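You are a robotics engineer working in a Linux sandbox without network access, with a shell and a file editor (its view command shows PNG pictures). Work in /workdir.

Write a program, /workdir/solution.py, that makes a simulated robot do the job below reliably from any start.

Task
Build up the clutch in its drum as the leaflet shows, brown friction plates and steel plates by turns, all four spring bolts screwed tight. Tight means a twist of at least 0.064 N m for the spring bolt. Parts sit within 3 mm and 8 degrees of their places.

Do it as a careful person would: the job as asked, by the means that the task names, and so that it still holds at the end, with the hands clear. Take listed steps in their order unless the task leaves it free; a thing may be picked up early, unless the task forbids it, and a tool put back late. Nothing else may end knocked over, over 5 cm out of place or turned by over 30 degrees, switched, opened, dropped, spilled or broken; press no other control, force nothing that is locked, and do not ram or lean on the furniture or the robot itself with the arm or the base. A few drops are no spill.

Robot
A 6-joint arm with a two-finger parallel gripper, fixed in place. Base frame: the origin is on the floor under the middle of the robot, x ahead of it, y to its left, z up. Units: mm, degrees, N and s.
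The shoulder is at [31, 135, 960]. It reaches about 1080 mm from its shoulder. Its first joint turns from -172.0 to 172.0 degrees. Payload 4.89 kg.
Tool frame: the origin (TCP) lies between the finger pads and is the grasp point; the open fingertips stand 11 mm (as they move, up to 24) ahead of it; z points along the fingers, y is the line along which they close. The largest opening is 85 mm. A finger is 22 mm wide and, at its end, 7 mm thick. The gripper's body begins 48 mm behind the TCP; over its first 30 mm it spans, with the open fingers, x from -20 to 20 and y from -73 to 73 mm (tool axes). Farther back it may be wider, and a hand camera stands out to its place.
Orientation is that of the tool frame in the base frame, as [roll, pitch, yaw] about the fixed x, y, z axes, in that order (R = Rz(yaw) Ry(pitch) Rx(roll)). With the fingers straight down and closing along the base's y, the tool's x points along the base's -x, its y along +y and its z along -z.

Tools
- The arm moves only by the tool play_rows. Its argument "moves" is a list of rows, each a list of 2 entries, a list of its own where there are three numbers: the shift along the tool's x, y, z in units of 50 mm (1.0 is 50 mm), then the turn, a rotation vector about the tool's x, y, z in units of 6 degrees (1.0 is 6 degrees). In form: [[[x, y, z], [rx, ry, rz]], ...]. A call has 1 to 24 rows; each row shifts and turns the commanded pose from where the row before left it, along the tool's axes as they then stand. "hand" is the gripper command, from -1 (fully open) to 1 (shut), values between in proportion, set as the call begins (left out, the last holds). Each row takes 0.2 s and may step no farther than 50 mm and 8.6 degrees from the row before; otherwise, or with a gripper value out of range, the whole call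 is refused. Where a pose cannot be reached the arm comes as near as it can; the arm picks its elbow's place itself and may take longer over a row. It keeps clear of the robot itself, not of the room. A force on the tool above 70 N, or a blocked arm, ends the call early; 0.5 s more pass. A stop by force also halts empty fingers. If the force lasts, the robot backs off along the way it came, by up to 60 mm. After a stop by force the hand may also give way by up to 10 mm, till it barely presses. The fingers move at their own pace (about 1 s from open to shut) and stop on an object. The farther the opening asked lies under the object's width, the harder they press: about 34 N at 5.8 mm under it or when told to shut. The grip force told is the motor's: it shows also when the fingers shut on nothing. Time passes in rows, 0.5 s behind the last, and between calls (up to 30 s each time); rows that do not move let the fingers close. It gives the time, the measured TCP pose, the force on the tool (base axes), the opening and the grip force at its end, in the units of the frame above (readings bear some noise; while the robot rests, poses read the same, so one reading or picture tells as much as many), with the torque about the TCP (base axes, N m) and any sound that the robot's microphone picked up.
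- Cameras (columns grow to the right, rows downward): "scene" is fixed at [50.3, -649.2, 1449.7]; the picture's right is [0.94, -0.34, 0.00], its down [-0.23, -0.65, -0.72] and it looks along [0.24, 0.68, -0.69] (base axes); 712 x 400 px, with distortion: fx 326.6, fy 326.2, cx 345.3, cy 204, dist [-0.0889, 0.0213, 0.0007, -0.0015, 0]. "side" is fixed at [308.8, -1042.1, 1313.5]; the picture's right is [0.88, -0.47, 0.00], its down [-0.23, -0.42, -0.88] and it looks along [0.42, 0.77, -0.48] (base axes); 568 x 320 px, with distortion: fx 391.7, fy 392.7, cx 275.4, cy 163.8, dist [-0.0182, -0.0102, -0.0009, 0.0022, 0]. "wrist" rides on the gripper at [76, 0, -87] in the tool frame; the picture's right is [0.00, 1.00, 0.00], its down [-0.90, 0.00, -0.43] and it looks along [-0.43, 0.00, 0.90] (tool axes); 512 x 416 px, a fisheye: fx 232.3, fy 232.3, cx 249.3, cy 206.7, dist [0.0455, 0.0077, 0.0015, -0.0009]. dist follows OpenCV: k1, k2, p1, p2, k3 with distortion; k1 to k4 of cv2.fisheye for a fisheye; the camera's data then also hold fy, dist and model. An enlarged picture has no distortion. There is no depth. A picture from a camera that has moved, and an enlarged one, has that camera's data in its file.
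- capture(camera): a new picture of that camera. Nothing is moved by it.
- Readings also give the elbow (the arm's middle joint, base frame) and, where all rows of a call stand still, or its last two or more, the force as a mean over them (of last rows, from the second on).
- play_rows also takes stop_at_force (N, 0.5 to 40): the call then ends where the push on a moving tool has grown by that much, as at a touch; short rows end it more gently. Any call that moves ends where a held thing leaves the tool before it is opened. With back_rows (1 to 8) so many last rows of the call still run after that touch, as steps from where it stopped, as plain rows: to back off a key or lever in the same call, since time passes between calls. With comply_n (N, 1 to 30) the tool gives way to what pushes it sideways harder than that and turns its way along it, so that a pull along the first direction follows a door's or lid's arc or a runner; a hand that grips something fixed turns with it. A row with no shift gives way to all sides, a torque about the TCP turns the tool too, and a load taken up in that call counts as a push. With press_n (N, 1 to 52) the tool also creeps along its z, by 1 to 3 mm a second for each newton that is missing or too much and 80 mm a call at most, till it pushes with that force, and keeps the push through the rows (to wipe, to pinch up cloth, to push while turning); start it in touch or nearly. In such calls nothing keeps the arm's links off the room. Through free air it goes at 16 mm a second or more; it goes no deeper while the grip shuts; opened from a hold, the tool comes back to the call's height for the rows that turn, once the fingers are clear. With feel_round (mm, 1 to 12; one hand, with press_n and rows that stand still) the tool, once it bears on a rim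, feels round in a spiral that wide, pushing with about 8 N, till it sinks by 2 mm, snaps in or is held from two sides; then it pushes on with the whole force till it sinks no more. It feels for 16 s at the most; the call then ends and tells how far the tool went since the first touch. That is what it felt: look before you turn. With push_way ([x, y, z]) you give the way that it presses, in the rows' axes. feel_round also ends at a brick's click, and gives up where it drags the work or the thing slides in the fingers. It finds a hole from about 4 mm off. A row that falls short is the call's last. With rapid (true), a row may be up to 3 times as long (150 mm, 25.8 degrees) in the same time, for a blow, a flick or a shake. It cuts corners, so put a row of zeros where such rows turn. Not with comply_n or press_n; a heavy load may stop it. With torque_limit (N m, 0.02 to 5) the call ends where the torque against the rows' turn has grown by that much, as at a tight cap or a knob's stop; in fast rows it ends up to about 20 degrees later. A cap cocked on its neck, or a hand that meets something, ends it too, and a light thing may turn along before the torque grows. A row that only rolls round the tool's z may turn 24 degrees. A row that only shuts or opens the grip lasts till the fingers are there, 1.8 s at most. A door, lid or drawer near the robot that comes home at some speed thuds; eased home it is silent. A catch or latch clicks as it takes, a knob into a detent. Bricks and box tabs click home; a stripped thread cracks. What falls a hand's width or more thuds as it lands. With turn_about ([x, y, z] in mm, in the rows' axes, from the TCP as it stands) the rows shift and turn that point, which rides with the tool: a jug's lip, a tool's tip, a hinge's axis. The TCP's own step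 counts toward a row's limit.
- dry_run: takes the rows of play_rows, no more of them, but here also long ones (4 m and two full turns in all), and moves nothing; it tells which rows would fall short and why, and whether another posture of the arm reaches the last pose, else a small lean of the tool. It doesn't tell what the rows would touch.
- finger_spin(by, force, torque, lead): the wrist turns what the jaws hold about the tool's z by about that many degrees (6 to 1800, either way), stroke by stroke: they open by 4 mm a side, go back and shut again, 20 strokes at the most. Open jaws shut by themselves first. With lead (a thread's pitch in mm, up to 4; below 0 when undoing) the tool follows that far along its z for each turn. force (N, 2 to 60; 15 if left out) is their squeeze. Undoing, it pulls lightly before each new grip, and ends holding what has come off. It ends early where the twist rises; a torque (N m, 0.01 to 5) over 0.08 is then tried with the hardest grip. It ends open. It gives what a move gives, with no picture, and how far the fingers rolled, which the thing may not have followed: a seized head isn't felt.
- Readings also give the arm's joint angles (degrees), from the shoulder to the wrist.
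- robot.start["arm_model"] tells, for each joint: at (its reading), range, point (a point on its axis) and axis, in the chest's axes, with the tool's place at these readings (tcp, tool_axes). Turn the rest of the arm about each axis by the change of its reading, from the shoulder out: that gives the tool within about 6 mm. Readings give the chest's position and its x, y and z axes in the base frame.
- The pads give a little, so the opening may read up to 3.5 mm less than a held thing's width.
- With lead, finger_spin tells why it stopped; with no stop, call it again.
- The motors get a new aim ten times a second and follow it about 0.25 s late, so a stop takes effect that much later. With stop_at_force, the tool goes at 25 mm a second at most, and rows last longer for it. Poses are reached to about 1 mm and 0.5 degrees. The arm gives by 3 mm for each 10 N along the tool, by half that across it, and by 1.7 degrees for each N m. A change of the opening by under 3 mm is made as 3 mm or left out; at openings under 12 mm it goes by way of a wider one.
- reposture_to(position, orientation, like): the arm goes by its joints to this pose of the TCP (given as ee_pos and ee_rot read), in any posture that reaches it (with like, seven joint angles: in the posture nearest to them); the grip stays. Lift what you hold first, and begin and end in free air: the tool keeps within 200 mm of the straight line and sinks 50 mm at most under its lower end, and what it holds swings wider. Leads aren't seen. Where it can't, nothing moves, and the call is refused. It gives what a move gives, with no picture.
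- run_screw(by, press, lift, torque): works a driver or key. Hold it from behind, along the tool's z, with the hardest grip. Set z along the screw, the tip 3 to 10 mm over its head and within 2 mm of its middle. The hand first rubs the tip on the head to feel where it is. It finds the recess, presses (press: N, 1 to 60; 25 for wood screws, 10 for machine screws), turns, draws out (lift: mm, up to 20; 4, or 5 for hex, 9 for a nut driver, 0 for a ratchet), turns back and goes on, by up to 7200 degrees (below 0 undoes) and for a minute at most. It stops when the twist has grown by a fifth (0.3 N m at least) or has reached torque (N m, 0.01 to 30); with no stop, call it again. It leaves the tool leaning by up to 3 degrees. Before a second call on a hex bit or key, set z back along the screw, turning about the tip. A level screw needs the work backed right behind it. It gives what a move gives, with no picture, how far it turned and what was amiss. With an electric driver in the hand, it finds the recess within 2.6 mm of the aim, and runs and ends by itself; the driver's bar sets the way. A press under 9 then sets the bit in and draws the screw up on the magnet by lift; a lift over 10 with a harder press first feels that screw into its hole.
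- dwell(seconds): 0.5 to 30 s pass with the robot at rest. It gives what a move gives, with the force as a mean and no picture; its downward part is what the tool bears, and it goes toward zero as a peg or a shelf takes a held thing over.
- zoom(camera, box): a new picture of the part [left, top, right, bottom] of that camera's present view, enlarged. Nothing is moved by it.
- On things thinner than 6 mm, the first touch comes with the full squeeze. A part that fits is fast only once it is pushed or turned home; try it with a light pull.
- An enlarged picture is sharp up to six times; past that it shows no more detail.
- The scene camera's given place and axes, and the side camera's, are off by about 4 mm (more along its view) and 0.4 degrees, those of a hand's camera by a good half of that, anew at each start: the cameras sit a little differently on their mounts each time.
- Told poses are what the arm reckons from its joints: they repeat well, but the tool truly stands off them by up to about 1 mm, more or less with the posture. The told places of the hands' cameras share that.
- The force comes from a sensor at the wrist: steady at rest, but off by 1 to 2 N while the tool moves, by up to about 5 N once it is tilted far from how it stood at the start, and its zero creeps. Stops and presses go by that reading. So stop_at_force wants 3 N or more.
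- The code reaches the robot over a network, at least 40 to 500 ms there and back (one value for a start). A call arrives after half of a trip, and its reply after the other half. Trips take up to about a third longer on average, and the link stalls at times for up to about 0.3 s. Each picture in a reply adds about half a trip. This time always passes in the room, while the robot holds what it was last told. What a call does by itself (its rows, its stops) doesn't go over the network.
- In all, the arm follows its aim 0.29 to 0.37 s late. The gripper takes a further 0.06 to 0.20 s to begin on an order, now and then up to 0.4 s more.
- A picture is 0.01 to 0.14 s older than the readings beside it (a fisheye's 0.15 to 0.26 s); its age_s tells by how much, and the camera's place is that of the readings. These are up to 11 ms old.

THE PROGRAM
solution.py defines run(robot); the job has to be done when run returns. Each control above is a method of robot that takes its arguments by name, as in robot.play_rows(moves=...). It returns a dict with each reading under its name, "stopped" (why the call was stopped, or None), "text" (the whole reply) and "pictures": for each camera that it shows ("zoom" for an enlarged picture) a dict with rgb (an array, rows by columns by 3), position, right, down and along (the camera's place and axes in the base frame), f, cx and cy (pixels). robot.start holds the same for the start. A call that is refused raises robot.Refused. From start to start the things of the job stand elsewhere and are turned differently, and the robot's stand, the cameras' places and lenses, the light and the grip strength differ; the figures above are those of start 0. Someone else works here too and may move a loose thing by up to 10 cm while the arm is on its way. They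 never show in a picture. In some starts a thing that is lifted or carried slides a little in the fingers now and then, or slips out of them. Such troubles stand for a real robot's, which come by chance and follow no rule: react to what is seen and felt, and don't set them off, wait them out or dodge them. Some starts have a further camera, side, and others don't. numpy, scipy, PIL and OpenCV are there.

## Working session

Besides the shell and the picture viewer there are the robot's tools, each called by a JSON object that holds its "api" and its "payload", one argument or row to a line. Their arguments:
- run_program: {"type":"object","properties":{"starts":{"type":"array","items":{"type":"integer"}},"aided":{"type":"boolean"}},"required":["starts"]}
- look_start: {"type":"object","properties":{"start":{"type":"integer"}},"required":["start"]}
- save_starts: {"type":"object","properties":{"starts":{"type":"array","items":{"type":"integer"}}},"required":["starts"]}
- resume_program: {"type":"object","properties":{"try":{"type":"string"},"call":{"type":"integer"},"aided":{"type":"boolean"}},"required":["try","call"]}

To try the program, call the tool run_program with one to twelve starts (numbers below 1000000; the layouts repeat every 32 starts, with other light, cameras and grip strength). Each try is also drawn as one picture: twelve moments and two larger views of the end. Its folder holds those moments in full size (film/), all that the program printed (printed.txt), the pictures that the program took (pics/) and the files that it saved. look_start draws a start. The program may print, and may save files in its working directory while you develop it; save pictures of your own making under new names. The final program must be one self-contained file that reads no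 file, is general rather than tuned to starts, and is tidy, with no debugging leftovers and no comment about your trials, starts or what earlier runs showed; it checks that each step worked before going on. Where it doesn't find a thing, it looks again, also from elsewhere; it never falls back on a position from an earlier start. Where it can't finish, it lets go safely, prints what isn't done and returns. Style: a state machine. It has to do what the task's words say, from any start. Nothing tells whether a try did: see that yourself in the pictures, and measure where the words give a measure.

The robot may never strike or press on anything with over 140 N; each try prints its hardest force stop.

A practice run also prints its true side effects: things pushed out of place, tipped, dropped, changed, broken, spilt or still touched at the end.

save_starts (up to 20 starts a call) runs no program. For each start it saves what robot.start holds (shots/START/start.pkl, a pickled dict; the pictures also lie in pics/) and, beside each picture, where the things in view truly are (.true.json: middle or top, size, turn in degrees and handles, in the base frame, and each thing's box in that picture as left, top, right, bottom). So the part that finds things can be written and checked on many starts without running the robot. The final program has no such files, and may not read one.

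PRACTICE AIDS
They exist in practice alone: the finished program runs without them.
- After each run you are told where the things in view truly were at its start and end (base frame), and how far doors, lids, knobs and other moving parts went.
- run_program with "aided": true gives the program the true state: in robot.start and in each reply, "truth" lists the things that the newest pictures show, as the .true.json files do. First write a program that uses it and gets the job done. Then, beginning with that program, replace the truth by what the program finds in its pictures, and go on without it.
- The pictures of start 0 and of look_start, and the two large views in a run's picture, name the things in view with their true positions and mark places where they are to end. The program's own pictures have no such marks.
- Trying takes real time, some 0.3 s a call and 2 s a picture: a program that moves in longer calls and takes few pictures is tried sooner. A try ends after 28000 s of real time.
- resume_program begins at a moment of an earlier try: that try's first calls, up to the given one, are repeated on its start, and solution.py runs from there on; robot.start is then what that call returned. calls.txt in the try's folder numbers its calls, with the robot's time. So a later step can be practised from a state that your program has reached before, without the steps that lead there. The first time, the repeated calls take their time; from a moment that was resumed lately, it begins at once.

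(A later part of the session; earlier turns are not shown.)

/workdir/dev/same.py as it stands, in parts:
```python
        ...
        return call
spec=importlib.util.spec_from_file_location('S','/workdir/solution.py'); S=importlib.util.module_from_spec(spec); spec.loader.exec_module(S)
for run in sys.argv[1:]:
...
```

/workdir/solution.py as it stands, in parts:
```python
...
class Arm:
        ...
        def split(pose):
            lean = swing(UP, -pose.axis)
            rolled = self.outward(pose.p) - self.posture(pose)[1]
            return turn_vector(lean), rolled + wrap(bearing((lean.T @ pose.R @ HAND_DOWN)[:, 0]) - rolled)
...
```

{"api": "run_program", "payload": {
  "starts": [16,17,18,19,20,21,22,23,24,25,26,27]
}}

```text
start 16: the program ran to its end; ended at 1608 s after 508 calls; force stops 0; side effects: none; picture: runs/053_start16/film.png
truly, at the start (base frame, mm): bronze thrust washer middle [660.0, -186.0, 758.0], turned -90.0 degrees; clutch hub middle [667.0, -83.0, 765.0], turned -91.0 degrees; brown friction plate middle [697.0, 233.0, 759.0], turned -91.0 degrees; steel plate middle [869.0, -404.0, 758.0], turned -84.0 degrees; brown friction plate middle [696.0, 83.0, 759.0], turned -81.0 degrees; steel plate middle [866.0, -554.0, 758.0], turned -70.0 degrees; brown friction plate middle [857.0, 232.0, 759.0], turned -71.0 degrees; steel plate middle [706.0, -551.0, 758.0], turned -56.0 degrees; brown friction plate middle [856.0, 82.0, 759.0], turned -61.0 degrees; pressure plate middle [786.0, -450.0, 769.0], turned -29.0 degrees; blue clutch spring middle [750.0, -186.0, 760.0], turned -90.0 degrees; blue clutch spring middle [824.0, -240.0, 759.0], turned 11.0 degrees; blue clutch spring middle [913.0, -290.0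, 751.0], turned 42.0 degrees; blue clutch spring middle [705.0, -276.0, 760.0], turned -90.0 degrees; spring bolt middle [705.0, -186.0, 765.0], turned -90.0 degrees; spring bolt middle [705.0, -231.0, 765.0], turned -90.0 degrees
truly, at the end (base frame, mm): bronze thrust washer middle [870.0, -165.0, 781.0], turned -59.0 degrees; clutch hub middle [870.0, -165.0, 807.0], turned -92.0 degrees; brown friction plate middle [870.0, -165.0, 788.0], turned -120.0 degrees; steel plate middle [870.0, -165.0, 801.0], turned -92.0 degrees; brown friction plate middle [870.0, -165.0, 804.0], turned -90.0 degrees; steel plate middle [870.0, -165.0, 796.0], turned -62.0 degrees; brown friction plate middle [870.0, -165.0, 793.0], turned -90.0 degrees; steel plate middle [870.0, -165.0, 790.0], turned -62.0 degrees; brown friction plate middle [870.0, -165.0, 799.0], turned -90.0 degrees; pressure plate middle [870.0, -165.0, 816.0], turned 0.0 degrees; blue clutch spring middle [888.0, -147.0, 821.0], turned -38.0 degrees; blue clutch spring middle [888.0, -184.0, 821.0], turned 73.0 degrees; blue clutch spring middle [852.0, -147.0, 821.0], turned 37.0 degrees; blue clutch spring middle [851.0, -183.0, 821.0], turned -29.0 degrees; spring bolt middle [887.0, -184.0, 833.0], turned -112.0 degrees; spring bolt middle [851.0, -183.0, 833.0], turned -54.0 degrees
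The pressure plate has left the hand.
The clutch is built up and its four bolts are tight.

start 17: the program ran to its end; ended at 1703 s after 537 calls; force stops 0; side effects: none; picture: runs/053_start17/film.png
truly, at the start (base frame, mm): bronze thrust washer middle [560.0, -136.0, 758.0], turned -90.0 degrees; clutch hub middle [607.0, -26.0, 765.0], turned -85.0 degrees; brown friction plate middle [674.0, 331.0, 759.0], turned -107.0 degrees; steel plate middle [807.0, -346.0, 758.0], turned -84.0 degrees; brown friction plate middle [631.0, 187.0, 759.0], turned -97.0 degrees; steel plate middle [805.0, -496.0, 758.0], turned -70.0 degrees; brown friction plate middle [827.0, 285.0, 759.0], turned -87.0 degrees; steel plate middle [645.0, -494.0, 758.0], turned -56.0 degrees; brown friction plate middle [785.0, 142.0, 759.0], turned -77.0 degrees; pressure plate middle [641.0, -390.0, 768.0], turned -174.0 degrees; blue clutch spring middle [694.0, -155.0, 759.0], turned 114.0 degrees; blue clutch spring middle [650.0, -181.0, 760.0], turned -90.0 degrees; blue clutch spring middle [747.0, -233.0, 751.0], turned -73.0 degrees; blue clutch spring middle [605.0, -226.0, 760.0], turned -90.0 degrees; spring bolt middle [605.0, -136.0, 765.0], turned -90.0 degrees; spring bolt middle [605.0, -181.0, 765.0], turned -90.0 degrees
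truly, at the end (base frame, mm): bronze thrust washer middle [770.0, -115.0, 781.0], turned -58.0 degrees; clutch hub middle [770.0, -115.0, 807.0], turned -94.0 degrees; brown friction plate middle [770.0, -115.0, 804.0], turned -120.0 degrees; steel plate middle [770.0, -115.0, 790.0], turned -93.0 degrees; brown friction plate middle [770.0, -115.0, 788.0], turned -120.0 degrees; steel plate middle [770.0, -115.0, 796.0], turned -63.0 degrees; brown friction plate middle [770.0, -115.0, 799.0], turned -90.0 degrees; steel plate middle [770.0, -115.0, 801.0], turned -63.0 degrees; brown friction plate middle [770.0, -115.0, 793.0], turned -90.0 degrees; pressure plate middle [771.0, -115.0, 816.0], turned -92.0 degrees; blue clutch spring middle [788.0, -134.0, 821.0], turned -153.0 degrees; blue clutch spring middle [752.0, -97.0, 821.0], turned -99.0 degrees; blue clutch spring middle [751.0, -133.0, 821.0], turned -12.0 degrees; blue clutch spring middle [789.0, -98.0, 821.0], turned -39.0 degrees; spring bolt middle [750.0, -132.0, 833.0], turned -110.0 degrees; spring bolt middle [753.0, -96.0, 833.0], turned -50.0 degrees
The clutch is built up and its four bolts are tight.

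start 18: the program ran to its end; ended at 1671 s after 500 calls; force stops 0; side effects: none; picture: runs/053_start18/film.png
truly, at the start (base frame, mm): bronze thrust washer middle [660.0, -136.0, 758.0], turned -90.0 degrees; clutch hub middle [706.0, -23.0, 765.0], turned -90.0 degrees; brown friction plate middle [759.0, 324.0, 759.0], turned -104.0 degrees; steel plate middle [907.0, -357.0, 758.0], turned -88.0 degrees; brown friction plate middle [724.0, 178.0, 759.0], turned -94.0 degrees; steel plate middle [893.0, -506.0, 758.0], turned -74.0 degrees; brown friction plate middle [915.0, 286.0, 759.0], turned -84.0 degrees; steel plate middle [734.0, -492.0, 758.0], turned -60.0 degrees; brown friction plate middle [879.0, 140.0, 759.0], turned -74.0 degrees; pressure plate middle [780.0, -389.0, 767.0], turned 15.0 degrees; blue clutch spring middle [740.0, -146.0, 760.0], turned 16.0 degrees; blue clutch spring middle [781.0, -164.0, 755.0], turned -180.0 degrees; blue clutch spring middle [814.0, -223.0, 749.0], turned 11.0 degrees; blue clutch spring middle [705.0, -226.0, 760.0], turned -90.0 degrees; spring bolt middle [705.0, -136.0, 765.0], turned -90.0 degrees; spring bolt middle [705.0, -181.0, 765.0], turned -90.0 degrees
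truly, at the end (base frame, mm): bronze thrust washer middle [870.0, -115.0, 781.0], turned -44.0 degrees; clutch hub middle [870.0, -115.0, 807.0], turned -92.0 degrees; brown friction plate middle [870.0, -115.0, 804.0], turned -120.0 degrees; steel plate middle [870.0, -115.0, 790.0], turned -91.0 degrees; brown friction plate middle [870.0, -115.0, 793.0], turned -120.0 degrees; steel plate middle [870.0, -115.0, 796.0], turned -61.0 degrees; brown friction plate middle [870.0, -115.0, 799.0], turned -90.0 degrees; steel plate middle [870.0, -115.0, 801.0], turned -61.0 degrees; brown friction plate middle [870.0, -115.0, 788.0], turned -90.0 degrees; pressure plate middle [871.0, -115.0, 816.0], turned 90.0 degrees; blue clutch spring middle [852.0, -97.0, 821.0], turned 98.0 degrees; blue clutch spring middle [852.0, -133.0, 821.0], turned -74.0 degrees; blue clutch spring middle [888.0, -134.0, 821.0], turned -166.0 degrees; blue clutch spring middle [889.0, -96.0, 821.0], turned -39.0 degrees; spring bolt middle [888.0, -134.0, 833.0], turned -108.0 degrees; spring bolt middle [852.0, -96.0, 833.0], turned -113.0 degrees
The clutch is built up and its four bolts are tight.

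start 19: the program ran to its end; ended at 1574 s after 512 calls; force stops 0; side effects: none; picture: runs/053_start19/film.png
truly, at the start (base frame, mm): bronze thrust washer middle [537.0, -149.0, 758.0], turned -81.0 degrees; clutch hub middle [598.0, -26.0, 765.0], turned -81.0 degrees; brown friction plate middle [676.0, 296.0, 759.0], turned -95.0 degrees; steel plate middle [830.0, -380.0, 758.0], turned -85.0 degrees; brown friction plate middle [664.0, 147.0, 759.0], turned -85.0 degrees; steel plate middle [824.0, -530.0, 758.0], turned -71.0 degrees; brown friction plate middle [836.0, 283.0, 759.0], turned -75.0 degrees; steel plate middle [664.0, -524.0, 758.0], turned -57.0 degrees; brown friction plate middle [824.0, 134.0, 759.0], turned -65.0 degrees; pressure plate middle [692.0, -416.0, 767.0], turned -32.0 degrees; blue clutch spring middle [695.0, -163.0, 759.0], turned 36.0 degrees; blue clutch spring middle [633.0, -180.0, 760.0], turned -81.0 degrees; blue clutch spring middle [640.0, -224.0, 760.0], turned -81.0 degrees; blue clutch spring middle [596.0, -231.0, 760.0], turned -81.0 degrees; spring bolt middle [582.0, -142.0, 765.0], turned -81.0 degrees; spring bolt middle [589.0, -187.0, 765.0], turned -81.0 degrees
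truly, at the end (base frame, mm): bronze thrust washer middle [770.0, -115.0, 781.0], turned -59.0 degrees; clutch hub middle [770.0, -115.0, 807.0], turned 180.0 degrees; brown friction plate middle [770.0, -115.0, 799.0], turned -120.0 degrees; steel plate middle [770.0, -115.0, 796.0], turned -89.0 degrees; brown friction plate middle [770.0, -115.0, 793.0], turned -120.0 degrees; steel plate middle [770.0, -115.0, 790.0], turned -59.0 degrees; brown friction plate middle [770.0, -115.0, 804.0], turned -90.0 degrees; steel plate middle [770.0, -115.0, 801.0], turned -59.0 degrees; brown friction plate middle [770.0, -115.0, 788.0], turned -90.0 degrees; pressure plate middle [770.0, -116.0, 816.0], turned -90.0 degrees; blue clutch spring middle [752.0, -133.0, 821.0], turned 50.0 degrees; blue clutch spring middle [789.0, -133.0, 821.0], turned -72.0 degrees; blue clutch spring middle [752.0, -97.0, 821.0], turned -80.0 degrees; blue clutch spring middle [788.0, -97.0, 821.0], turned 17.0 degrees; spring bolt middle [789.0, -96.0, 833.0], turned -48.0 degrees; spring bolt middle [789.0, -133.0, 833.0], turned -50.0 degrees
The hub has left the hand.
The clutch is built up and its four bolts are tight.

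start 20: the program ran to its end; ended at 1585 s after 499 calls; force stops 0; side effects: none; picture: runs/053_start20/film.png
truly, at the start (base frame, mm): bronze thrust washer middle [708.0, -91.0, 758.0], turned -90.0 degrees; clutch hub middle [750.0, 13.0, 765.0], turned -90.0 degrees; brown friction plate middle [754.0, 323.0, 759.0], turned -76.0 degrees; steel plate middle [935.0, -324.0, 758.0], turned -73.0 degrees; brown friction plate middle [790.0, 177.0, 759.0], turned -66.0 degrees; steel plate middle [963.0, -472.0, 758.0], turned -59.0 degrees; brown friction plate middle [910.0, 361.0, 759.0], turned -56.0 degrees; steel plate middle [805.0, -501.0, 758.0], turned -45.0 degrees; brown friction plate middle [946.0, 215.0, 759.0], turned -46.0 degrees; pressure plate middle [743.0, -399.0, 765.0], turned -89.0 degrees; blue clutch spring middle [900.0, 47.0, 751.0], turned -107.0 degrees; blue clutch spring middle [798.0, -135.0, 760.0], turned -90.0 degrees; blue clutch spring middle [849.0, -191.0, 751.0], turned -161.0 degrees; blue clutch spring middle [753.0, -181.0, 760.0], turned -90.0 degrees; spring bolt middle [753.0, -91.0, 765.0], turned -90.0 degrees; spring bolt middle [753.0, -136.0, 765.0], turned -90.0 degrees
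truly, at the end (base frame, mm): bronze thrust washer middle [920.0, -65.0, 781.0], turned -48.0 degrees; clutch hub middle [920.0, -65.0, 807.0], turned -93.0 degrees; brown friction plate middle [920.0, -65.0, 793.0], turned -90.0 degrees; steel plate middle [920.0, -65.0, 790.0], turned -93.0 degrees; brown friction plate middle [920.0, -65.0, 799.0], turned -90.0 degrees; steel plate middle [920.0, -65.0, 801.0], turned -63.0 degrees; brown friction plate middle [920.0, -65.0, 804.0], turned -90.0 degrees; steel plate middle [920.0, -65.0, 796.0], turned -63.0 degrees; brown friction plate middle [920.0, -65.0, 788.0], turned -60.0 degrees; pressure plate middle [919.0, -65.0, 816.0], turned -91.0 degrees; blue clutch spring middle [938.0, -84.0, 821.0], turned -106.0 degrees; blue clutch spring middle [901.0, -83.0, 821.0], turned -28.0 degrees; blue clutch spring middle [939.0, -47.0, 821.0], turned -118.0 degrees; blue clutch spring middle [902.0, -47.0, 821.0], turned -98.0 degrees; spring bolt middle [939.0, -48.0, 833.0], turned -104.0 degrees; spring bolt middle [901.0, -82.0, 833.0], turned -103.0 degrees
The washer is not in its seat yet.
The clutch is built up and its four bolts are tight.

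start 21: the program ran to its end; ended at 1754 s after 558 calls; force stops 0; side effects: none; picture: runs/053_start21/film.png
truly, at the start (base frame, mm): bronze thrust washer middle [653.0, -86.0, 758.0], turned -98.0 degrees; clutch hub middle [680.0, 26.0, 765.0], turned -79.0 degrees; brown friction plate middle [711.0, 343.0, 759.0], turned -86.0 degrees; steel plate middle [905.0, -330.0, 758.0], turned -85.0 degrees; brown friction plate middle [723.0, 194.0, 759.0], turned -76.0 degrees; steel plate middle [899.0, -479.0, 758.0], turned -71.0 degrees; brown friction plate middle [871.0, 356.0, 759.0], turned -66.0 degrees; steel plate middle [739.0, -473.0, 758.0], turned -57.0 degrees; brown friction plate middle [882.0, 206.0, 759.0], turned -56.0 degrees; pressure plate middle [787.0, -351.0, 766.0], turned -50.0 degrees; blue clutch spring middle [790.0, -11.0, 759.0], turned -62.0 degrees; blue clutch spring middle [792.0, -101.0, 759.0], turned 82.0 degrees; blue clutch spring middle [750.0, -197.0, 760.0], turned 26.0 degrees; blue clutch spring middle [686.0, -182.0, 760.0], turned -98.0 degrees; spring bolt middle [698.0, -92.0, 765.0], turned -98.0 degrees; spring bolt middle [727.0, -134.0, 761.0], turned -31.0 degrees
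truly, at the end (base frame, mm): bronze thrust washer middle [870.0, -65.0, 781.0], turned -47.0 degrees; clutch hub middle [870.0, -65.0, 807.0], turned -91.0 degrees; brown friction plate middle [870.0, -65.0, 804.0], turned -90.0 degrees; steel plate middle [870.0, -65.0, 790.0], turned -90.0 degrees; brown friction plate middle [870.0, -65.0, 799.0], turned -90.0 degrees; steel plate middle [870.0, -65.0, 801.0], turned -60.0 degrees; brown friction plate middle [870.0, -65.0, 788.0], turned -90.0 degrees; steel plate middle [870.0, -65.0, 796.0], turned -60.0 degrees; brown friction plate middle [870.0, -65.0, 793.0], turned -60.0 degrees; pressure plate middle [870.0, -65.0, 816.0], turned 0.0 degrees; blue clutch spring middle [852.0, -83.0, 821.0], turned -27.0 degrees; blue clutch spring middle [888.0, -83.0, 821.0], turned -173.0 degrees; blue clutch spring middle [851.0, -47.0, 821.0], turned 22.0 degrees; blue clutch spring middle [888.0, -47.0, 821.0], turned -38.0 degrees; spring bolt middle [852.0, -46.0, 833.0], turned -98.0 degrees; spring bolt middle [888.0, -84.0, 833.0], turned 19.0 degrees
The bolt is not where it was seen.
The bolt has left the hand.
The bolt has left the hand.
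The clutch is built up and its four bolts are tight.

start 22: the program ran to its end; ended at 1825 s after 513 calls; force stops 0; side effects: none; picture: runs/053_start22/film.png
truly, at the start (base frame, mm): bronze thrust washer middle [607.0, -285.0, 758.0], turned -89.0 degrees; clutch hub middle [669.0, -181.0, 765.0], turned -95.0 degrees; brown friction plate middle [681.0, 142.0, 759.0], turned -93.0 degrees; steel plate middle [806.0, -507.0, 758.0], turned -78.0 degrees; brown friction plate middle [673.0, -8.0, 759.0], turned -83.0 degrees; steel plate middle [819.0, -657.0, 758.0], turned -64.0 degrees; brown friction plate middle [841.0, 133.0, 759.0], turned -73.0 degrees; steel plate middle [659.0, -671.0, 758.0], turned -50.0 degrees; brown friction plate middle [833.0, -17.0, 759.0], turned -63.0 degrees; pressure plate middle [675.0, -614.0, 769.0], turned 44.0 degrees; blue clutch spring middle [697.0, -284.0, 760.0], turned -89.0 degrees; blue clutch spring middle [697.0, -329.0, 760.0], turned -89.0 degrees; blue clutch spring middle [745.0, -344.0, 759.0], turned 152.0 degrees; blue clutch spring middle [653.0, -374.0, 760.0], turned -89.0 degrees; spring bolt middle [652.0, -284.0, 765.0], turned -89.0 degrees; spring bolt middle [652.0, -329.0, 765.0], turned -89.0 degrees
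truly, at the end (base frame, mm): bronze thrust washer middle [820.0, -265.0, 781.0], turned -85.0 degrees; clutch hub middle [820.0, -265.0, 807.0], turned -93.0 degrees; brown friction plate middle [820.0, -265.0, 799.0], turned -120.0 degrees; steel plate middle [820.0, -265.0, 790.0], turned -93.0 degrees; brown friction plate middle [820.0, -265.0, 804.0], turned -90.0 degrees; steel plate middle [820.0, -265.0, 796.0], turned -63.0 degrees; brown friction plate middle [820.0, -265.0, 793.0], turned -90.0 degrees; steel plate middle [820.0, -265.0, 801.0], turned -63.0 degrees; brown friction plate middle [820.0, -265.0, 788.0], turned -60.0 degrees; pressure plate middle [820.0, -265.0, 816.0], turned -1.0 degrees; blue clutch spring middle [839.0, -247.0, 821.0], turned 51.0 degrees; blue clutch spring middle [802.0, -282.0, 821.0], turned 28.0 degrees; blue clutch spring middle [803.0, -246.0, 821.0], turned 113.0 degrees; blue clutch spring middle [838.0, -284.0, 821.0], turned -28.0 degrees; spring bolt middle [837.0, -284.0, 833.0], turned -59.0 degrees; spring bolt middle [839.0, -248.0, 833.0], turned -57.0 degrees
The washer is not in its seat yet.
The clutch is built up and its four bolts are tight.

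start 23: the program ran to its end; ended at 1529 s after 476 calls; force stops 0; side effects: none; picture: runs/053_start23/film.png
truly, at the start (base frame, mm): bronze thrust washer middle [590.0, -245.0, 758.0], turned -90.0 degrees; clutch hub middle [633.0, -145.0, 765.0], turned -91.0 degrees; brown friction plate middle [695.0, 164.0, 759.0], turned -81.0 degrees; steel plate middle [867.0, -498.0, 758.0], turned -96.0 degrees; brown friction plate middle [718.0, 16.0, 759.0], turned -71.0 degrees; steel plate middle [833.0, -645.0, 758.0], turned -82.0 degrees; brown friction plate middle [853.0, 188.0, 759.0], turned -61.0 degrees; steel plate middle [677.0, -609.0, 758.0], turned -68.0 degrees; brown friction plate middle [876.0, 40.0, 759.0], turned -51.0 degrees; pressure plate middle [718.0, -502.0, 767.0], turned -2.0 degrees; blue clutch spring middle [691.0, -231.0, 760.0], turned 132.0 degrees; blue clutch spring middle [680.0, -290.0, 760.0], turned -90.0 degrees; blue clutch spring middle [805.0, -335.0, 751.0], turned -150.0 degrees; blue clutch spring middle [635.0, -335.0, 760.0], turned -90.0 degrees; spring bolt middle [635.0, -245.0, 765.0], turned -90.0 degrees; spring bolt middle [635.0, -290.0, 765.0], turned -90.0 degrees
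truly, at the end (base frame, mm): bronze thrust washer middle [820.0, -215.0, 781.0], turned -178.0 degrees; clutch hub middle [820.0, -215.0, 807.0], turned -93.0 degrees; brown friction plate middle [820.0, -215.0, 799.0], turned -120.0 degrees; steel plate middle [820.0, -215.0, 790.0], turned -93.0 degrees; brown friction plate middle [820.0, -215.0, 804.0], turned -90.0 degrees; steel plate middle [820.0, -215.0, 801.0], turned -63.0 degrees; brown friction plate middle [820.0, -215.0, 788.0], turned -90.0 degrees; steel plate middle [820.0, -215.0, 796.0], turned -63.0 degrees; brown friction plate middle [820.0, -215.0, 793.0], turned -60.0 degrees; pressure plate middle [819.0, -215.0, 816.0], turned -1.0 degrees; blue clutch spring middle [838.0, -234.0, 821.0], turned 50.0 degrees; blue clutch spring middle [839.0, -197.0, 821.0], turned -36.0 degrees; blue clutch spring middle [803.0, -196.0, 821.0], turned -144.0 degrees; blue clutch spring middle [801.0, -232.0, 821.0], turned -7.0 degrees; spring bolt middle [837.0, -234.0, 833.0], turned -58.0 degrees; spring bolt middle [801.0, -232.0, 833.0], turned -56.0 degrees
The clutch is built up and its four bolts are tight.

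start 24: the program ran to its end; ended at 1630 s after 502 calls; force stops 0; side effects: none; picture: runs/053_start24/film.png
truly, at the start (base frame, mm): bronze thrust washer middle [553.0, -233.0, 758.0], turned -94.0 degrees; clutch hub middle [606.0, -118.0, 765.0], turned -100.0 degrees; brown friction plate middle [624.0, 201.0, 759.0], turned -93.0 degrees; steel plate middle [809.0, -453.0, 758.0], turned -75.0 degrees; brown friction plate middle [617.0, 52.0, 759.0], turned -83.0 degrees; steel plate middle [830.0, -601.0, 758.0], turned -61.0 degrees; brown friction plate middle [783.0, 194.0, 759.0], turned -73.0 degrees; steel plate middle [671.0, -623.0, 758.0], turned -47.0 degrees; brown friction plate middle [777.0, 45.0, 759.0], turned -63.0 degrees; pressure plate middle [667.0, -550.0, 769.0], turned -6.0 degrees; blue clutch spring middle [662.0, -240.0, 760.0], turned 86.0 degrees; blue clutch spring middle [640.0, -285.0, 760.0], turned -94.0 degrees; blue clutch spring middle [786.0, -338.0, 751.0], turned -46.0 degrees; blue clutch spring middle [591.0, -326.0, 760.0], turned -94.0 degrees; spring bolt middle [598.0, -237.0, 765.0], turned -94.0 degrees; spring bolt middle [595.0, -281.0, 765.0], turned -94.0 degrees
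truly, at the end (base frame, mm): bronze thrust washer middle [770.0, -215.0, 781.0], turned -62.0 degrees; clutch hub middle [770.0, -215.0, 807.0], turned -93.0 degrees; brown friction plate middle [770.0, -215.0, 804.0], turned -120.0 degrees; steel plate middle [770.0, -215.0, 790.0], turned -92.0 degrees; brown friction plate middle [770.0, -215.0, 793.0], turned -90.0 degrees; steel plate middle [770.0, -215.0, 796.0], turned -62.0 degrees; brown friction plate middle [770.0, -215.0, 799.0], turned -90.0 degrees; steel plate middle [770.0, -215.0, 801.0], turned -62.0 degrees; brown friction plate middle [770.0, -215.0, 788.0], turned -90.0 degrees; pressure plate middle [769.0, -215.0, 816.0], turned -1.0 degrees; blue clutch spring middle [788.0, -198.0, 821.0], turned 153.0 degrees; blue clutch spring middle [751.0, -233.0, 821.0], turned -18.0 degrees; blue clutch spring middle [788.0, -234.0, 821.0], turned -53.0 degrees; blue clutch spring middle [752.0, -197.0, 821.0], turned -86.0 degrees; spring bolt middle [789.0, -198.0, 833.0], turned -63.0 degrees; spring bolt middle [787.0, -235.0, 833.0], turned -58.0 degrees
The clutch is built up and its four bolts are tight.

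start 25: the program ran to its end; ended at 1590 s after 497 calls; force stops 0; side effects: none; picture: runs/053_start25/film.png
truly, at the start (base frame, mm): bronze thrust washer middle [654.0, -80.0, 758.0], turned -92.0 degrees; clutch hub middle [715.0, 17.0, 765.0], turned -90.0 degrees; brown friction plate middle [764.0, 321.0, 759.0], turned -87.0 degrees; steel plate middle [891.0, -338.0, 758.0], turned -89.0 degrees; brown friction plate middle [772.0, 171.0, 759.0], turned -77.0 degrees; steel plate middle [875.0, -487.0, 758.0], turned -75.0 degrees; brown friction plate middle [923.0, 330.0, 759.0], turned -67.0 degrees; steel plate middle [716.0, -470.0, 758.0], turned -61.0 degrees; brown friction plate middle [932.0, 181.0, 759.0], turned -57.0 degrees; pressure plate middle [745.0, -412.0, 769.0], turned 141.0 degrees; blue clutch spring middle [789.0, -96.0, 759.0], turned 106.0 degrees; blue clutch spring middle [743.0, -128.0, 760.0], turned -92.0 degrees; blue clutch spring middle [870.0, -207.0, 751.0], turned -25.0 degrees; blue clutch spring middle [716.0, -177.0, 760.0], turned 84.0 degrees; spring bolt middle [699.0, -81.0, 765.0], turned -92.0 degrees; spring bolt middle [698.0, -126.0, 765.0], turned -92.0 degrees
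truly, at the end (base frame, mm): bronze thrust washer middle [870.0, -65.0, 781.0], turned -32.0 degrees; clutch hub middle [870.0, -65.0, 807.0], turned -93.0 degrees; brown friction plate middle [870.0, -65.0, 804.0], turned -180.0 degrees; steel plate middle [870.0, -65.0, 790.0], turned -92.0 degrees; brown friction plate middle [870.0, -65.0, 799.0], turned -90.0 degrees; steel plate middle [870.0, -65.0, 796.0], turned -62.0 degrees; brown friction plate middle [870.0, -65.0, 793.0], turned -90.0 degrees; steel plate middle [870.0, -65.0, 801.0], turned -62.0 degrees; brown friction plate middle [870.0, -65.0, 788.0], turned -60.0 degrees; pressure plate middle [870.0, -65.0, 816.0], turned 178.0 degrees; blue clutch spring middle [888.0, -84.0, 821.0], turned -154.0 degrees; blue clutch spring middle [889.0, -47.0, 821.0], turned -39.0 degrees; blue clutch spring middle [851.0, -82.0, 821.0], turned 48.0 degrees; blue clutch spring middle [853.0, -46.0, 821.0], turned 82.0 degrees; spring bolt middle [853.0, -46.0, 833.0], turned -101.0 degrees; spring bolt middle [851.0, -82.0, 833.0], turned -112.0 degrees
The clutch is built up and its four bolts are tight.

start 26: the program ran to its end; ended at 1724 s after 557 calls; force stops 0; side effects: none; picture: runs/053_start26/film.png
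truly, at the start (base frame, mm): bronze thrust washer middle [660.0, -136.0, 758.0], turned -90.0 degrees; clutch hub middle [686.0, -39.0, 765.0], turned -87.0 degrees; brown friction plate middle [733.0, 291.0, 759.0], turned -86.0 degrees; steel plate middle [923.0, -396.0, 758.0], turned -96.0 degrees; brown friction plate middle [744.0, 141.0, 759.0], turned -76.0 degrees; steel plate middle [890.0, -543.0, 758.0], turned -82.0 degrees; brown friction plate middle [893.0, 302.0, 759.0], turned -66.0 degrees; steel plate middle [734.0, -508.0, 758.0], turned -68.0 degrees; brown friction plate middle [903.0, 152.0, 759.0], turned -56.0 degrees; pressure plate middle [742.0, -464.0, 769.0], turned 119.0 degrees; blue clutch spring middle [750.0, -136.0, 760.0], turned -90.0 degrees; blue clutch spring middle [750.0, -181.0, 760.0], turned -90.0 degrees; blue clutch spring middle [750.0, -226.0, 760.0], turned -90.0 degrees; blue clutch spring middle [705.0, -226.0, 760.0], turned -90.0 degrees; spring bolt middle [705.0, -136.0, 765.0], turned -90.0 degrees; spring bolt middle [705.0, -181.0, 765.0], turned -90.0 degrees
truly, at the end (base frame, mm): bronze thrust washer middle [870.0, -115.0, 781.0], turned -159.0 degrees; clutch hub middle [870.0, -115.0, 807.0], turned -92.0 degrees; brown friction plate middle [870.0, -115.0, 793.0], turned -120.0 degrees; steel plate middle [870.0, -115.0, 790.0], turned -91.0 degrees; brown friction plate middle [870.0, -115.0, 804.0], turned -90.0 degrees; steel plate middle [870.0, -115.0, 796.0], turned -61.0 degrees; brown friction plate middle [870.0, -115.0, 788.0], turned -90.0 degrees; steel plate middle [870.0, -115.0, 801.0], turned -61.0 degrees; brown friction plate middle [870.0, -115.0, 799.0], turned -90.0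 degrees; pressure plate middle [870.0, -115.0, 816.0], turned -179.0 degrees; blue clutch spring middle [851.0, -133.0, 821.0], turned -27.0 degrees; blue clutch spring middle [889.0, -97.0, 821.0], turned -37.0 degrees; blue clutch spring middle [852.0, -97.0, 821.0], turned -106.0 degrees; blue clutch spring middle [888.0, -134.0, 821.0], turned -106.0 degrees; spring bolt middle [852.0, -96.0, 833.0], turned -114.0 degrees; spring bolt middle [889.0, -97.0, 833.0], turned -114.0 degrees
The bolt has left the hand.
The clutch is built up and its four bolts are tight.

start 27: the program ran to its end; ended at 2058 s after 594 calls; force stops 0; side effects: none; picture: runs/053_start27/film.png
truly, at the start (base frame, mm): bronze thrust washer middle [660.0, -86.0, 758.0], turned -90.0 degrees; clutch hub middle [695.0, 19.0, 765.0], turned -88.0 degrees; brown friction plate middle [726.0, 320.0, 759.0], turned -89.0 degrees; steel plate middle [924.0, -321.0, 758.0], turned -90.0 degrees; brown friction plate middle [728.0, 170.0, 759.0], turned -79.0 degrees; steel plate middle [907.0, -470.0, 758.0], turned -76.0 degrees; brown friction plate middle [886.0, 322.0, 759.0], turned -69.0 degrees; steel plate middle [748.0, -451.0, 758.0], turned -62.0 degrees; brown friction plate middle [888.0, 172.0, 759.0], turned -59.0 degrees; pressure plate middle [860.0, -389.0, 768.0], turned -161.0 degrees; blue clutch spring middle [771.0, -74.0, 760.0], turned -112.0 degrees; blue clutch spring middle [750.0, -131.0, 760.0], turned -90.0 degrees; blue clutch spring middle [795.0, -177.0, 749.0], turned 93.0 degrees; blue clutch spring middle [705.0, -176.0, 760.0], turned -90.0 degrees; spring bolt middle [726.0, -74.0, 761.0], turned 112.0 degrees; spring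 bolt middle [705.0, -131.0, 765.0], turned -90.0 degrees
truly, at the end (base frame, mm): bronze thrust washer middle [870.0, -65.0, 781.0], turned -50.0 degrees; clutch hub middle [870.0, -65.0, 807.0], turned -91.0 degrees; brown friction plate middle [870.0, -65.0, 799.0], turned -90.0 degrees; steel plate middle [870.0, -65.0, 796.0], turned -91.0 degrees; brown friction plate middle [870.0, -65.0, 804.0], turned -90.0 degrees; steel plate middle [870.0, -65.0, 801.0], turned -61.0 degrees; brown friction plate middle [870.0, -65.0, 788.0], turned -90.0 degrees; steel plate middle [870.0, -65.0, 790.0], turned -61.0 degrees; brown friction plate middle [870.0, -65.0, 793.0], turned -60.0 degrees; pressure plate middle [869.0, -65.0, 816.0], turned -180.0 degrees; blue clutch spring middle [888.0, -83.0, 821.0], turned -141.0 degrees; blue clutch spring middle [852.0, -84.0, 821.0], turned -28.0 degrees; blue clutch spring middle [888.0, -47.0, 821.0], turned -32.0 degrees; blue clutch spring middle [852.0, -47.0, 821.0], turned -97.0 degrees; spring bolt middle [851.0, -83.0, 833.0], turned 68.0 degrees; spring bolt middle [852.0, -46.0, 833.0], turned -106.0 degrees
The fingers missed the bolt.
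The bolt is not where it was seen.
The clutch is built up and its four bolts are tight.
```

```bash
cd /workdir; md5sum solution.py; ls runs/053_start16; ls runs/053_start16/pics | tail -6; ls runs/053_start16/pics | wc -l; ls runs/053_start16/film; grep -c finger_spin runs/053_start*/calls.txt; tail -12 runs/053_start16/calls.txt
```

```text
319f606d760fea865a7bdccb583a90df  solution.py
calls.txt
film
film.png
pics
printed.txt
solution.py
552_zoom.json
552_zoom.png
566_zoom.json
566_zoom.png
568_zoom.json
568_zoom.png
218
00_0s.png
01_38s.png
02_94s.png
03_132s.png
04_218s.png
05_305s.png
06_475s.png
07_657s.png
08_835s.png
09_1054s.png
10_1369s.png
11_1608s.png
runs/053_start16/calls.txt:12
runs/053_start17/calls.txt:12
runs/053_start18/calls.txt:12
runs/053_start19/calls.txt:12
runs/053_start20/calls.txt:12
runs/053_start21/calls.txt:12
runs/053_start22/calls.txt:12
runs/053_start23/calls.txt:12
runs/053_start24/calls.txt:12
runs/053_start25/calls.txt:12
runs/053_start26/calls.txt:12
runs/053_start27/calls.txt:12
497 1434.1 s play_rows
498 1497.9 s finger_spin
499 1559.4 s finger_spin
500 1592.8 s finger_spin
501 1593.9 s play_rows
502 1595.3 s play_rows
503 1596.8 s play_rows
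504 1598.6 s play_rows
505 1598.7 s zoom
506 1603.1 s play_rows
507 1603.2 s zoom
508 1607.6 s play_rows
```

```bash
cd /workdir; cat > dev/ends.py <<'E'
"""tiles the last close-up of each try and measures the height of all four bolts in the last two"""
import sys,glob,json,re,numpy as np,cv2,importlib.util,types
spec=importlib.util.spec_from_file_location('S','/workdir/solution.py'); S=importlib.util.module_from_spec(spec); spec.loader.exec_module(S)
ims=[]
for d in sorted(glob.glob(f'/workdir/runs/{sys.argv[1]}*'),key=lambda d:int(d.split('start')[1])):
    f=sorted(glob.glob(d+'/pics/*_zoom.png'),key=lambda f:int(f.split('/')[-1].split('_')[0]))[-1]
    im=cv2.imread(f); h,w=im.shape[:2]; s=min(h,w); im=cv2.resize(im[(h-s)//2:(h+s)//2,(w-s)//2:(w+s)//2],(330,330))
    cv2.putText(im,d.split('start')[1],(4,22),0,0.8,(0,255,255),2); ims.append(im)
    L=[l.split() for l in open(d+'/calls.txt')]; spins=[]
    for a,b in zip(L,L[1:]):
        if b[3]=='finger_spin':
            if a[3]!='finger_spin': spins.append(0)
            spins[-1]+=float(b[1])-float(a[1])
    print(d.split('/')[-1],'seconds of turning for each bolt',np.round(spins))
while len(ims)%4: ims.append(ims[0]*0)
cv2.imwrite(sys.argv[2],np.vstack([np.hstack(ims[i:i+4]) for i in range(0,len(ims),4)]))
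E
python3 dev/ends.py 053 /tmp/ends053.png
```

```text
053_start16 seconds of turning for each bolt [159. 159. 159. 159.]
053_start17 seconds of turning for each bolt [162. 162. 162. 161.]
053_start18 seconds of turning for each bolt [154. 155. 155. 154.]
053_start19 seconds of turning for each bolt [155. 157. 155. 155.]
053_start20 seconds of turning for each bolt [159. 159. 159. 160.]
053_start21 seconds of turning for each bolt [155. 154. 155. 155.]
053_start22 seconds of turning for each bolt [156. 155. 156. 155.]
053_start23 seconds of turning for each bolt [157. 156. 152. 156.]
053_start24 seconds of turning for each bolt [160. 161. 161. 164.]
053_start25 seconds of turning for each bolt [160. 160. 163. 162.]
053_start26 seconds of turning for each bolt [157. 160. 158. 158.]
053_start27 seconds of turning for each bolt [161. 160. 161. 159.]
```

View /tmp/ends053.png

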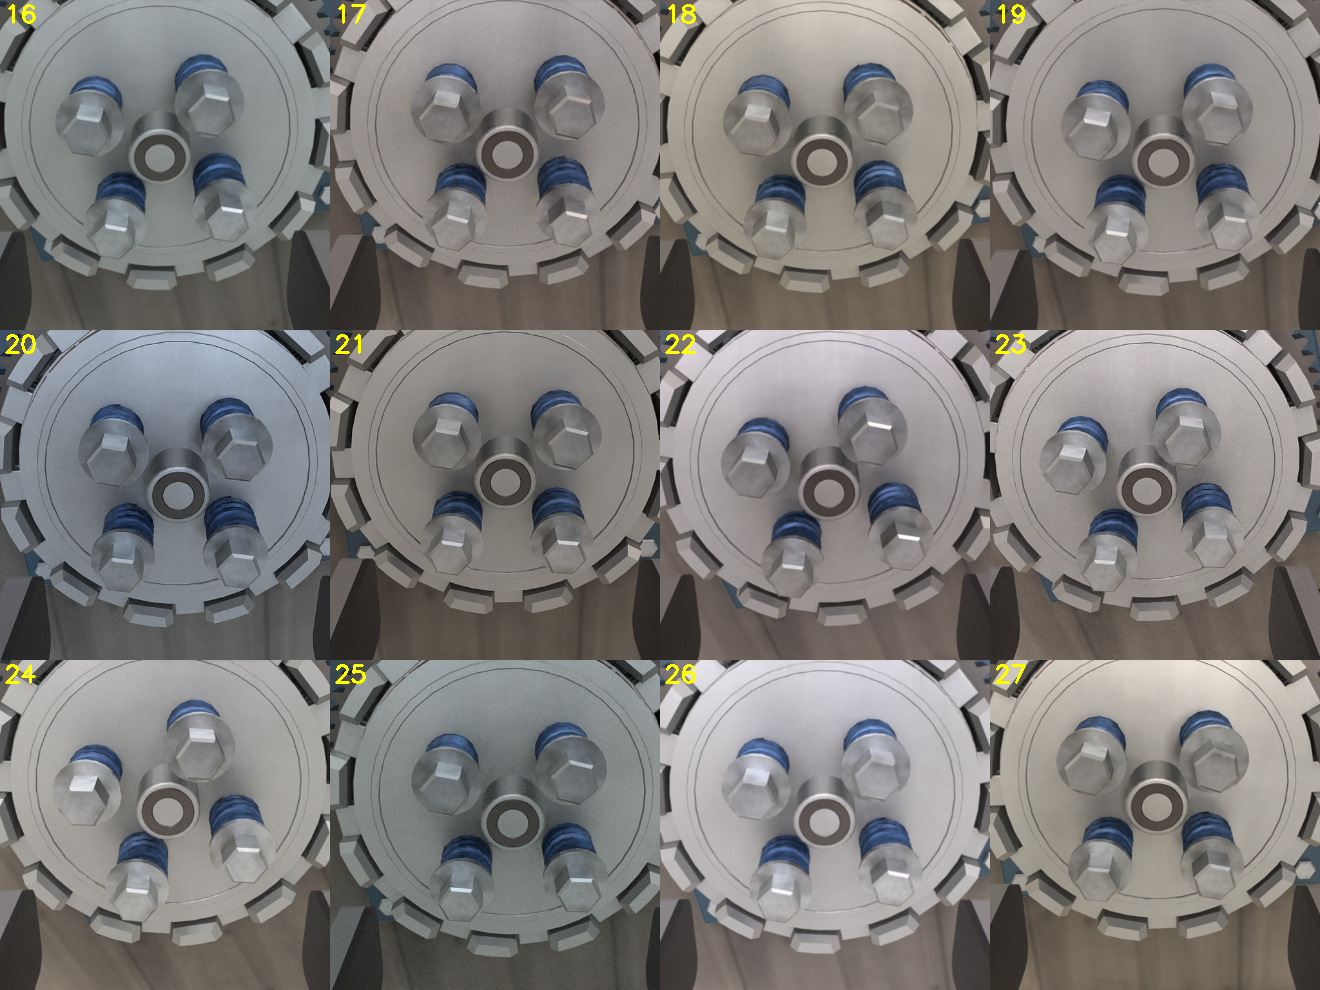

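{"api": "run_program", "payload": {
  "starts": [28,29,30,31]
}}

```text
start 28: the program ran to its end; ended at 1553 s after 471 calls; force stops 0; side effects: none; picture: runs/054_start28/film.png
truly, at the start (base frame, mm): bronze thrust washer middle [602.0, -135.0, 758.0], turned -89.0 degrees; clutch hub middle [643.0, -33.0, 765.0], turned -88.0 degrees; brown friction plate middle [659.0, 269.0, 759.0], turned -86.0 degrees; steel plate middle [813.0, -365.0, 758.0], turned -73.0 degrees; brown friction plate middle [671.0, 119.0, 759.0], turned -76.0 degrees; steel plate middle [839.0, -513.0, 758.0], turned -59.0 degrees; brown friction plate middle [819.0, 281.0, 759.0], turned -66.0 degrees; steel plate middle [682.0, -541.0, 758.0], turned -45.0 degrees; brown friction plate middle [830.0, 132.0, 759.0], turned -56.0 degrees; pressure plate middle [617.0, -434.0, 765.0], turned -72.0 degrees; blue clutch spring middle [703.0, -153.0, 760.0], turned -15.0 degrees; blue clutch spring middle [780.0, -194.0, 759.0], turned 98.0 degrees; blue clutch spring middle [693.0, -224.0, 760.0], turned -89.0 degrees; blue clutch spring middle [648.0, -224.0, 760.0], turned -89.0 degrees; spring bolt middle [647.0, -135.0, 765.0], turned -89.0 degrees; spring bolt middle [648.0, -180.0, 765.0], turned -89.0 degrees
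truly, at the end (base frame, mm): bronze thrust washer middle [820.0, -115.0, 781.0], turned -52.0 degrees; clutch hub middle [820.0, -115.0, 807.0], turned -94.0 degrees; brown friction plate middle [820.0, -115.0, 788.0], turned -120.0 degrees; steel plate middle [820.0, -115.0, 790.0], turned -93.0 degrees; brown friction plate middle [820.0, -115.0, 799.0], turned -90.0 degrees; steel plate middle [820.0, -115.0, 801.0], turned -63.0 degrees; brown friction plate middle [820.0, -115.0, 793.0], turned -90.0 degrees; steel plate middle [820.0, -115.0, 796.0], turned -63.0 degrees; brown friction plate middle [820.0, -115.0, 804.0], turned -60.0 degrees; pressure plate middle [819.0, -115.0, 816.0], turned -1.0 degrees; blue clutch spring middle [801.0, -133.0, 821.0], turned 106.0 degrees; blue clutch spring middle [838.0, -134.0, 821.0], turned 161.0 degrees; blue clutch spring middle [839.0, -98.0, 821.0], turned -31.0 degrees; blue clutch spring middle [802.0, -97.0, 821.0], turned -94.0 degrees; spring bolt middle [800.0, -132.0, 833.0], turned -108.0 degrees; spring bolt middle [839.0, -98.0, 833.0], turned -52.0 degrees
The clutch is built up and its four bolts are tight.

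start 29: the program ran to its end; ended at 1715 s after 496 calls; force stops 0; side effects: none; picture: runs/054_start29/film.png
truly, at the start (base frame, mm): bronze thrust washer middle [660.0, -186.0, 758.0], turned -90.0 degrees; clutch hub middle [709.0, -86.0, 765.0], turned -93.0 degrees; brown friction plate middle [706.0, 222.0, 759.0], turned -76.0 degrees; steel plate middle [888.0, -398.0, 758.0], turned -81.0 degrees; brown friction plate middle [743.0, 77.0, 759.0], turned -66.0 degrees; steel plate middle [894.0, -548.0, 758.0], turned -67.0 degrees; brown friction plate middle [861.0, 261.0, 759.0], turned -56.0 degrees; steel plate middle [734.0, -554.0, 758.0], turned -53.0 degrees; brown friction plate middle [898.0, 116.0, 759.0], turned -46.0 degrees; pressure plate middle [813.0, -478.0, 768.0], turned -174.0 degrees; blue clutch spring middle [779.0, -175.0, 755.0], turned -48.0 degrees; blue clutch spring middle [795.0, -224.0, 759.0], turned 96.0 degrees; blue clutch spring middle [750.0, -276.0, 760.0], turned -90.0 degrees; blue clutch spring middle [705.0, -276.0, 760.0], turned -90.0 degrees; spring bolt middle [705.0, -186.0, 765.0], turned -90.0 degrees; spring bolt middle [705.0, -231.0, 765.0], turned -90.0 degrees
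truly, at the end (base frame, mm): bronze thrust washer middle [870.0, -166.0, 781.0], turned -76.0 degrees; clutch hub middle [870.0, -165.0, 807.0], turned -92.0 degrees; brown friction plate middle [870.0, -165.0, 804.0], turned -90.0 degrees; steel plate middle [870.0, -165.0, 790.0], turned -92.0 degrees; brown friction plate middle [870.0, -165.0, 799.0], turned -90.0 degrees; steel plate middle [870.0, -165.0, 801.0], turned -62.0 degrees; brown friction plate middle [870.0, -165.0, 793.0], turned -90.0 degrees; steel plate middle [870.0, -165.0, 796.0], turned -62.0 degrees; brown friction plate middle [870.0, -165.0, 788.0], turned -60.0 degrees; pressure plate middle [869.0, -165.0, 816.0], turned 178.0 degrees; blue clutch spring middle [851.0, -183.0, 821.0], turned -140.0 degrees; blue clutch spring middle [852.0, -146.0, 821.0], turned 39.0 degrees; blue clutch spring middle [889.0, -148.0, 821.0], turned -102.0 degrees; blue clutch spring middle [888.0, -184.0, 821.0], turned -37.0 degrees; spring bolt middle [888.0, -184.0, 833.0], turned -112.0 degrees; spring bolt middle [851.0, -183.0, 833.0], turned -52.0 degrees
The clutch is built up and its four bolts are tight.

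start 30: the program ran to its end; ended at 1860 s after 563 calls; force stops 0; side effects: none; picture: runs/054_start30/film.png
truly, at the start (base frame, mm): bronze thrust washer middle [589.0, -290.0, 758.0], turned -91.0 degrees; clutch hub middle [650.0, -187.0, 765.0], turned -90.0 degrees; brown friction plate middle [696.0, 120.0, 759.0], turned -82.0 degrees; steel plate middle [805.0, -493.0, 758.0], turned -84.0 degrees; brown friction plate middle [718.0, -28.0, 759.0], turned -72.0 degrees; steel plate middle [802.0, -643.0, 758.0], turned -70.0 degrees; brown friction plate middle [854.0, 143.0, 759.0], turned -62.0 degrees; steel plate middle [642.0, -640.0, 758.0], turned -56.0 degrees; brown friction plate middle [876.0, -5.0, 759.0], turned -52.0 degrees; pressure plate middle [661.0, -542.0, 769.0], turned -133.0 degrees; blue clutch spring middle [679.0, -291.0, 760.0], turned -91.0 degrees; blue clutch spring middle [756.0, -334.0, 759.0], turned 16.0 degrees; blue clutch spring middle [758.0, -376.0, 751.0], turned -86.0 degrees; blue clutch spring middle [632.0, -381.0, 760.0], turned -91.0 degrees; spring bolt middle [634.0, -291.0, 765.0], turned -91.0 degrees; spring bolt middle [665.0, -350.0, 759.0], turned 61.0 degrees
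truly, at the end (base frame, mm): bronze thrust washer middle [820.0, -265.0, 781.0], turned 4.0 degrees; clutch hub middle [820.0, -265.0, 807.0], turned -92.0 degrees; brown friction plate middle [820.0, -265.0, 799.0], turned -90.0 degrees; steel plate middle [820.0, -265.0, 790.0], turned -91.0 degrees; brown friction plate middle [820.0, -265.0, 804.0], turned -90.0 degrees; steel plate middle [820.0, -265.0, 796.0], turned -61.0 degrees; brown friction plate middle [820.0, -265.0, 788.0], turned -90.0 degrees; steel plate middle [820.0, -265.0, 801.0], turned -61.0 degrees; brown friction plate middle [820.0, -265.0, 793.0], turned -60.0 degrees; pressure plate middle [820.0, -265.0, 816.0], turned -90.0 degrees; blue clutch spring middle [838.0, -247.0, 821.0], turned -37.0 degrees; blue clutch spring middle [839.0, -283.0, 821.0], turned -62.0 degrees; blue clutch spring middle [802.0, -283.0, 821.0], turned -6.0 degrees; blue clutch spring middle [802.0, -247.0, 821.0], turned -74.0 degrees; spring bolt middle [839.0, -247.0, 833.0], turned -63.0 degrees; spring bolt middle [838.0, -284.0, 833.0], turned 65.0 degrees
The clutch is built up and its four bolts are tight.

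start 31: the program ran to its end; ended at 1608 s after 491 calls; force stops 0; side effects: none; picture: runs/054_start31/film.png
truly, at the start (base frame, mm): bronze thrust washer middle [610.0, -236.0, 758.0], turned -90.0 degrees; clutch hub middle [659.0, -114.0, 765.0], turned -94.0 degrees; brown friction plate middle [718.0, 207.0, 759.0], turned -94.0 degrees; steel plate middle [820.0, -483.0, 758.0], turned -87.0 degrees; brown friction plate middle [707.0, 57.0, 759.0], turned -84.0 degrees; steel plate middle [807.0, -633.0, 758.0], turned -74.0 degrees; brown friction plate middle [878.0, 195.0, 759.0], turned -74.0 degrees; steel plate middle [648.0, -620.0, 758.0], turned -60.0 degrees; brown friction plate middle [867.0, 46.0, 759.0], turned -64.0 degrees; pressure plate middle [742.0, -526.0, 769.0], turned 59.0 degrees; blue clutch spring middle [717.0, -190.0, 749.0], turned 103.0 degrees; blue clutch spring middle [756.0, -281.0, 759.0], turned 26.0 degrees; blue clutch spring middle [838.0, -348.0, 751.0], turned -133.0 degrees; blue clutch spring middle [655.0, -326.0, 760.0], turned -90.0 degrees; spring bolt middle [655.0, -236.0, 765.0], turned -90.0 degrees; spring bolt middle [655.0, -281.0, 765.0], turned -90.0 degrees
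truly, at the end (base frame, mm): bronze thrust washer middle [820.0, -215.0, 781.0], turned -56.0 degrees; clutch hub middle [820.0, -215.0, 807.0], turned -91.0 degrees; brown friction plate middle [820.0, -215.0, 799.0], turned -90.0 degrees; steel plate middle [820.0, -215.0, 801.0], turned -91.0 degrees; brown friction plate middle [820.0, -215.0, 804.0], turned -90.0 degrees; steel plate middle [820.0, -215.0, 796.0], turned -61.0 degrees; brown friction plate middle [820.0, -215.0, 793.0], turned -90.0 degrees; steel plate middle [820.0, -215.0, 790.0], turned -61.0 degrees; brown friction plate middle [820.0, -215.0, 788.0], turned -90.0 degrees; pressure plate middle [821.0, -214.0, 816.0], turned -1.0 degrees; blue clutch spring middle [839.0, -197.0, 821.0], turned 101.0 degrees; blue clutch spring middle [838.0, -233.0, 821.0], turned -54.0 degrees; blue clutch spring middle [802.0, -196.0, 821.0], turned -145.0 degrees; blue clutch spring middle [802.0, -233.0, 821.0], turned -14.0 degrees; spring bolt middle [839.0, -197.0, 833.0], turned -47.0 degrees; spring bolt middle [801.0, -233.0, 833.0], turned -58.0 degrees
The clutch is built up and its four bolts are tight.
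```

```bash
cd /workdir; python3 dev/ends.py 054 /tmp/ends054.png; md5sum solution.py runs/054_start31/solution.py runs/053_start16/solution.py; for n in 16 19 21 26 27; do echo "== $n"; cat runs/053_start$n/printed.txt; done; grep -n -i "start [0-9]\|trial\|debug\|todo\|pickle\|open(\|import " solution.py
```

```text
054_start28 seconds of turning for each bolt [159. 158. 159. 158.]
054_start29 seconds of turning for each bolt [154. 155. 155. 155.]
054_start30 seconds of turning for each bolt [155. 155. 155. 156.]
054_start31 seconds of turning for each bolt [159. 161. 160. 160.]
319f606d760fea865a7bdccb583a90df  solution.py
319f606d760fea865a7bdccb583a90df  runs/054_start31/solution.py
319f606d760fea865a7bdccb583a90df  runs/053_start16/solution.py
== 16
The pressure plate has left the hand.
The clutch is built up and its four bolts are tight.
== 19
The hub has left the hand.
The clutch is built up and its four bolts are tight.
== 21
The bolt is not where it was seen.
The bolt has left the hand.
The bolt has left the hand.
The clutch is built up and its four bolts are tight.
== 26
The bolt has left the hand.
The clutch is built up and its four bolts are tight.
== 27
The fingers missed the bolt.
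The bolt is not where it was seen.
The clutch is built up and its four bolts are tight.
10:import contextlib
11:import functools
12:import itertools
14:import cv2
15:import numpy as np
16:from scipy.spatial import ConvexHull
17:from scipy.spatial.transform import Rotation
```

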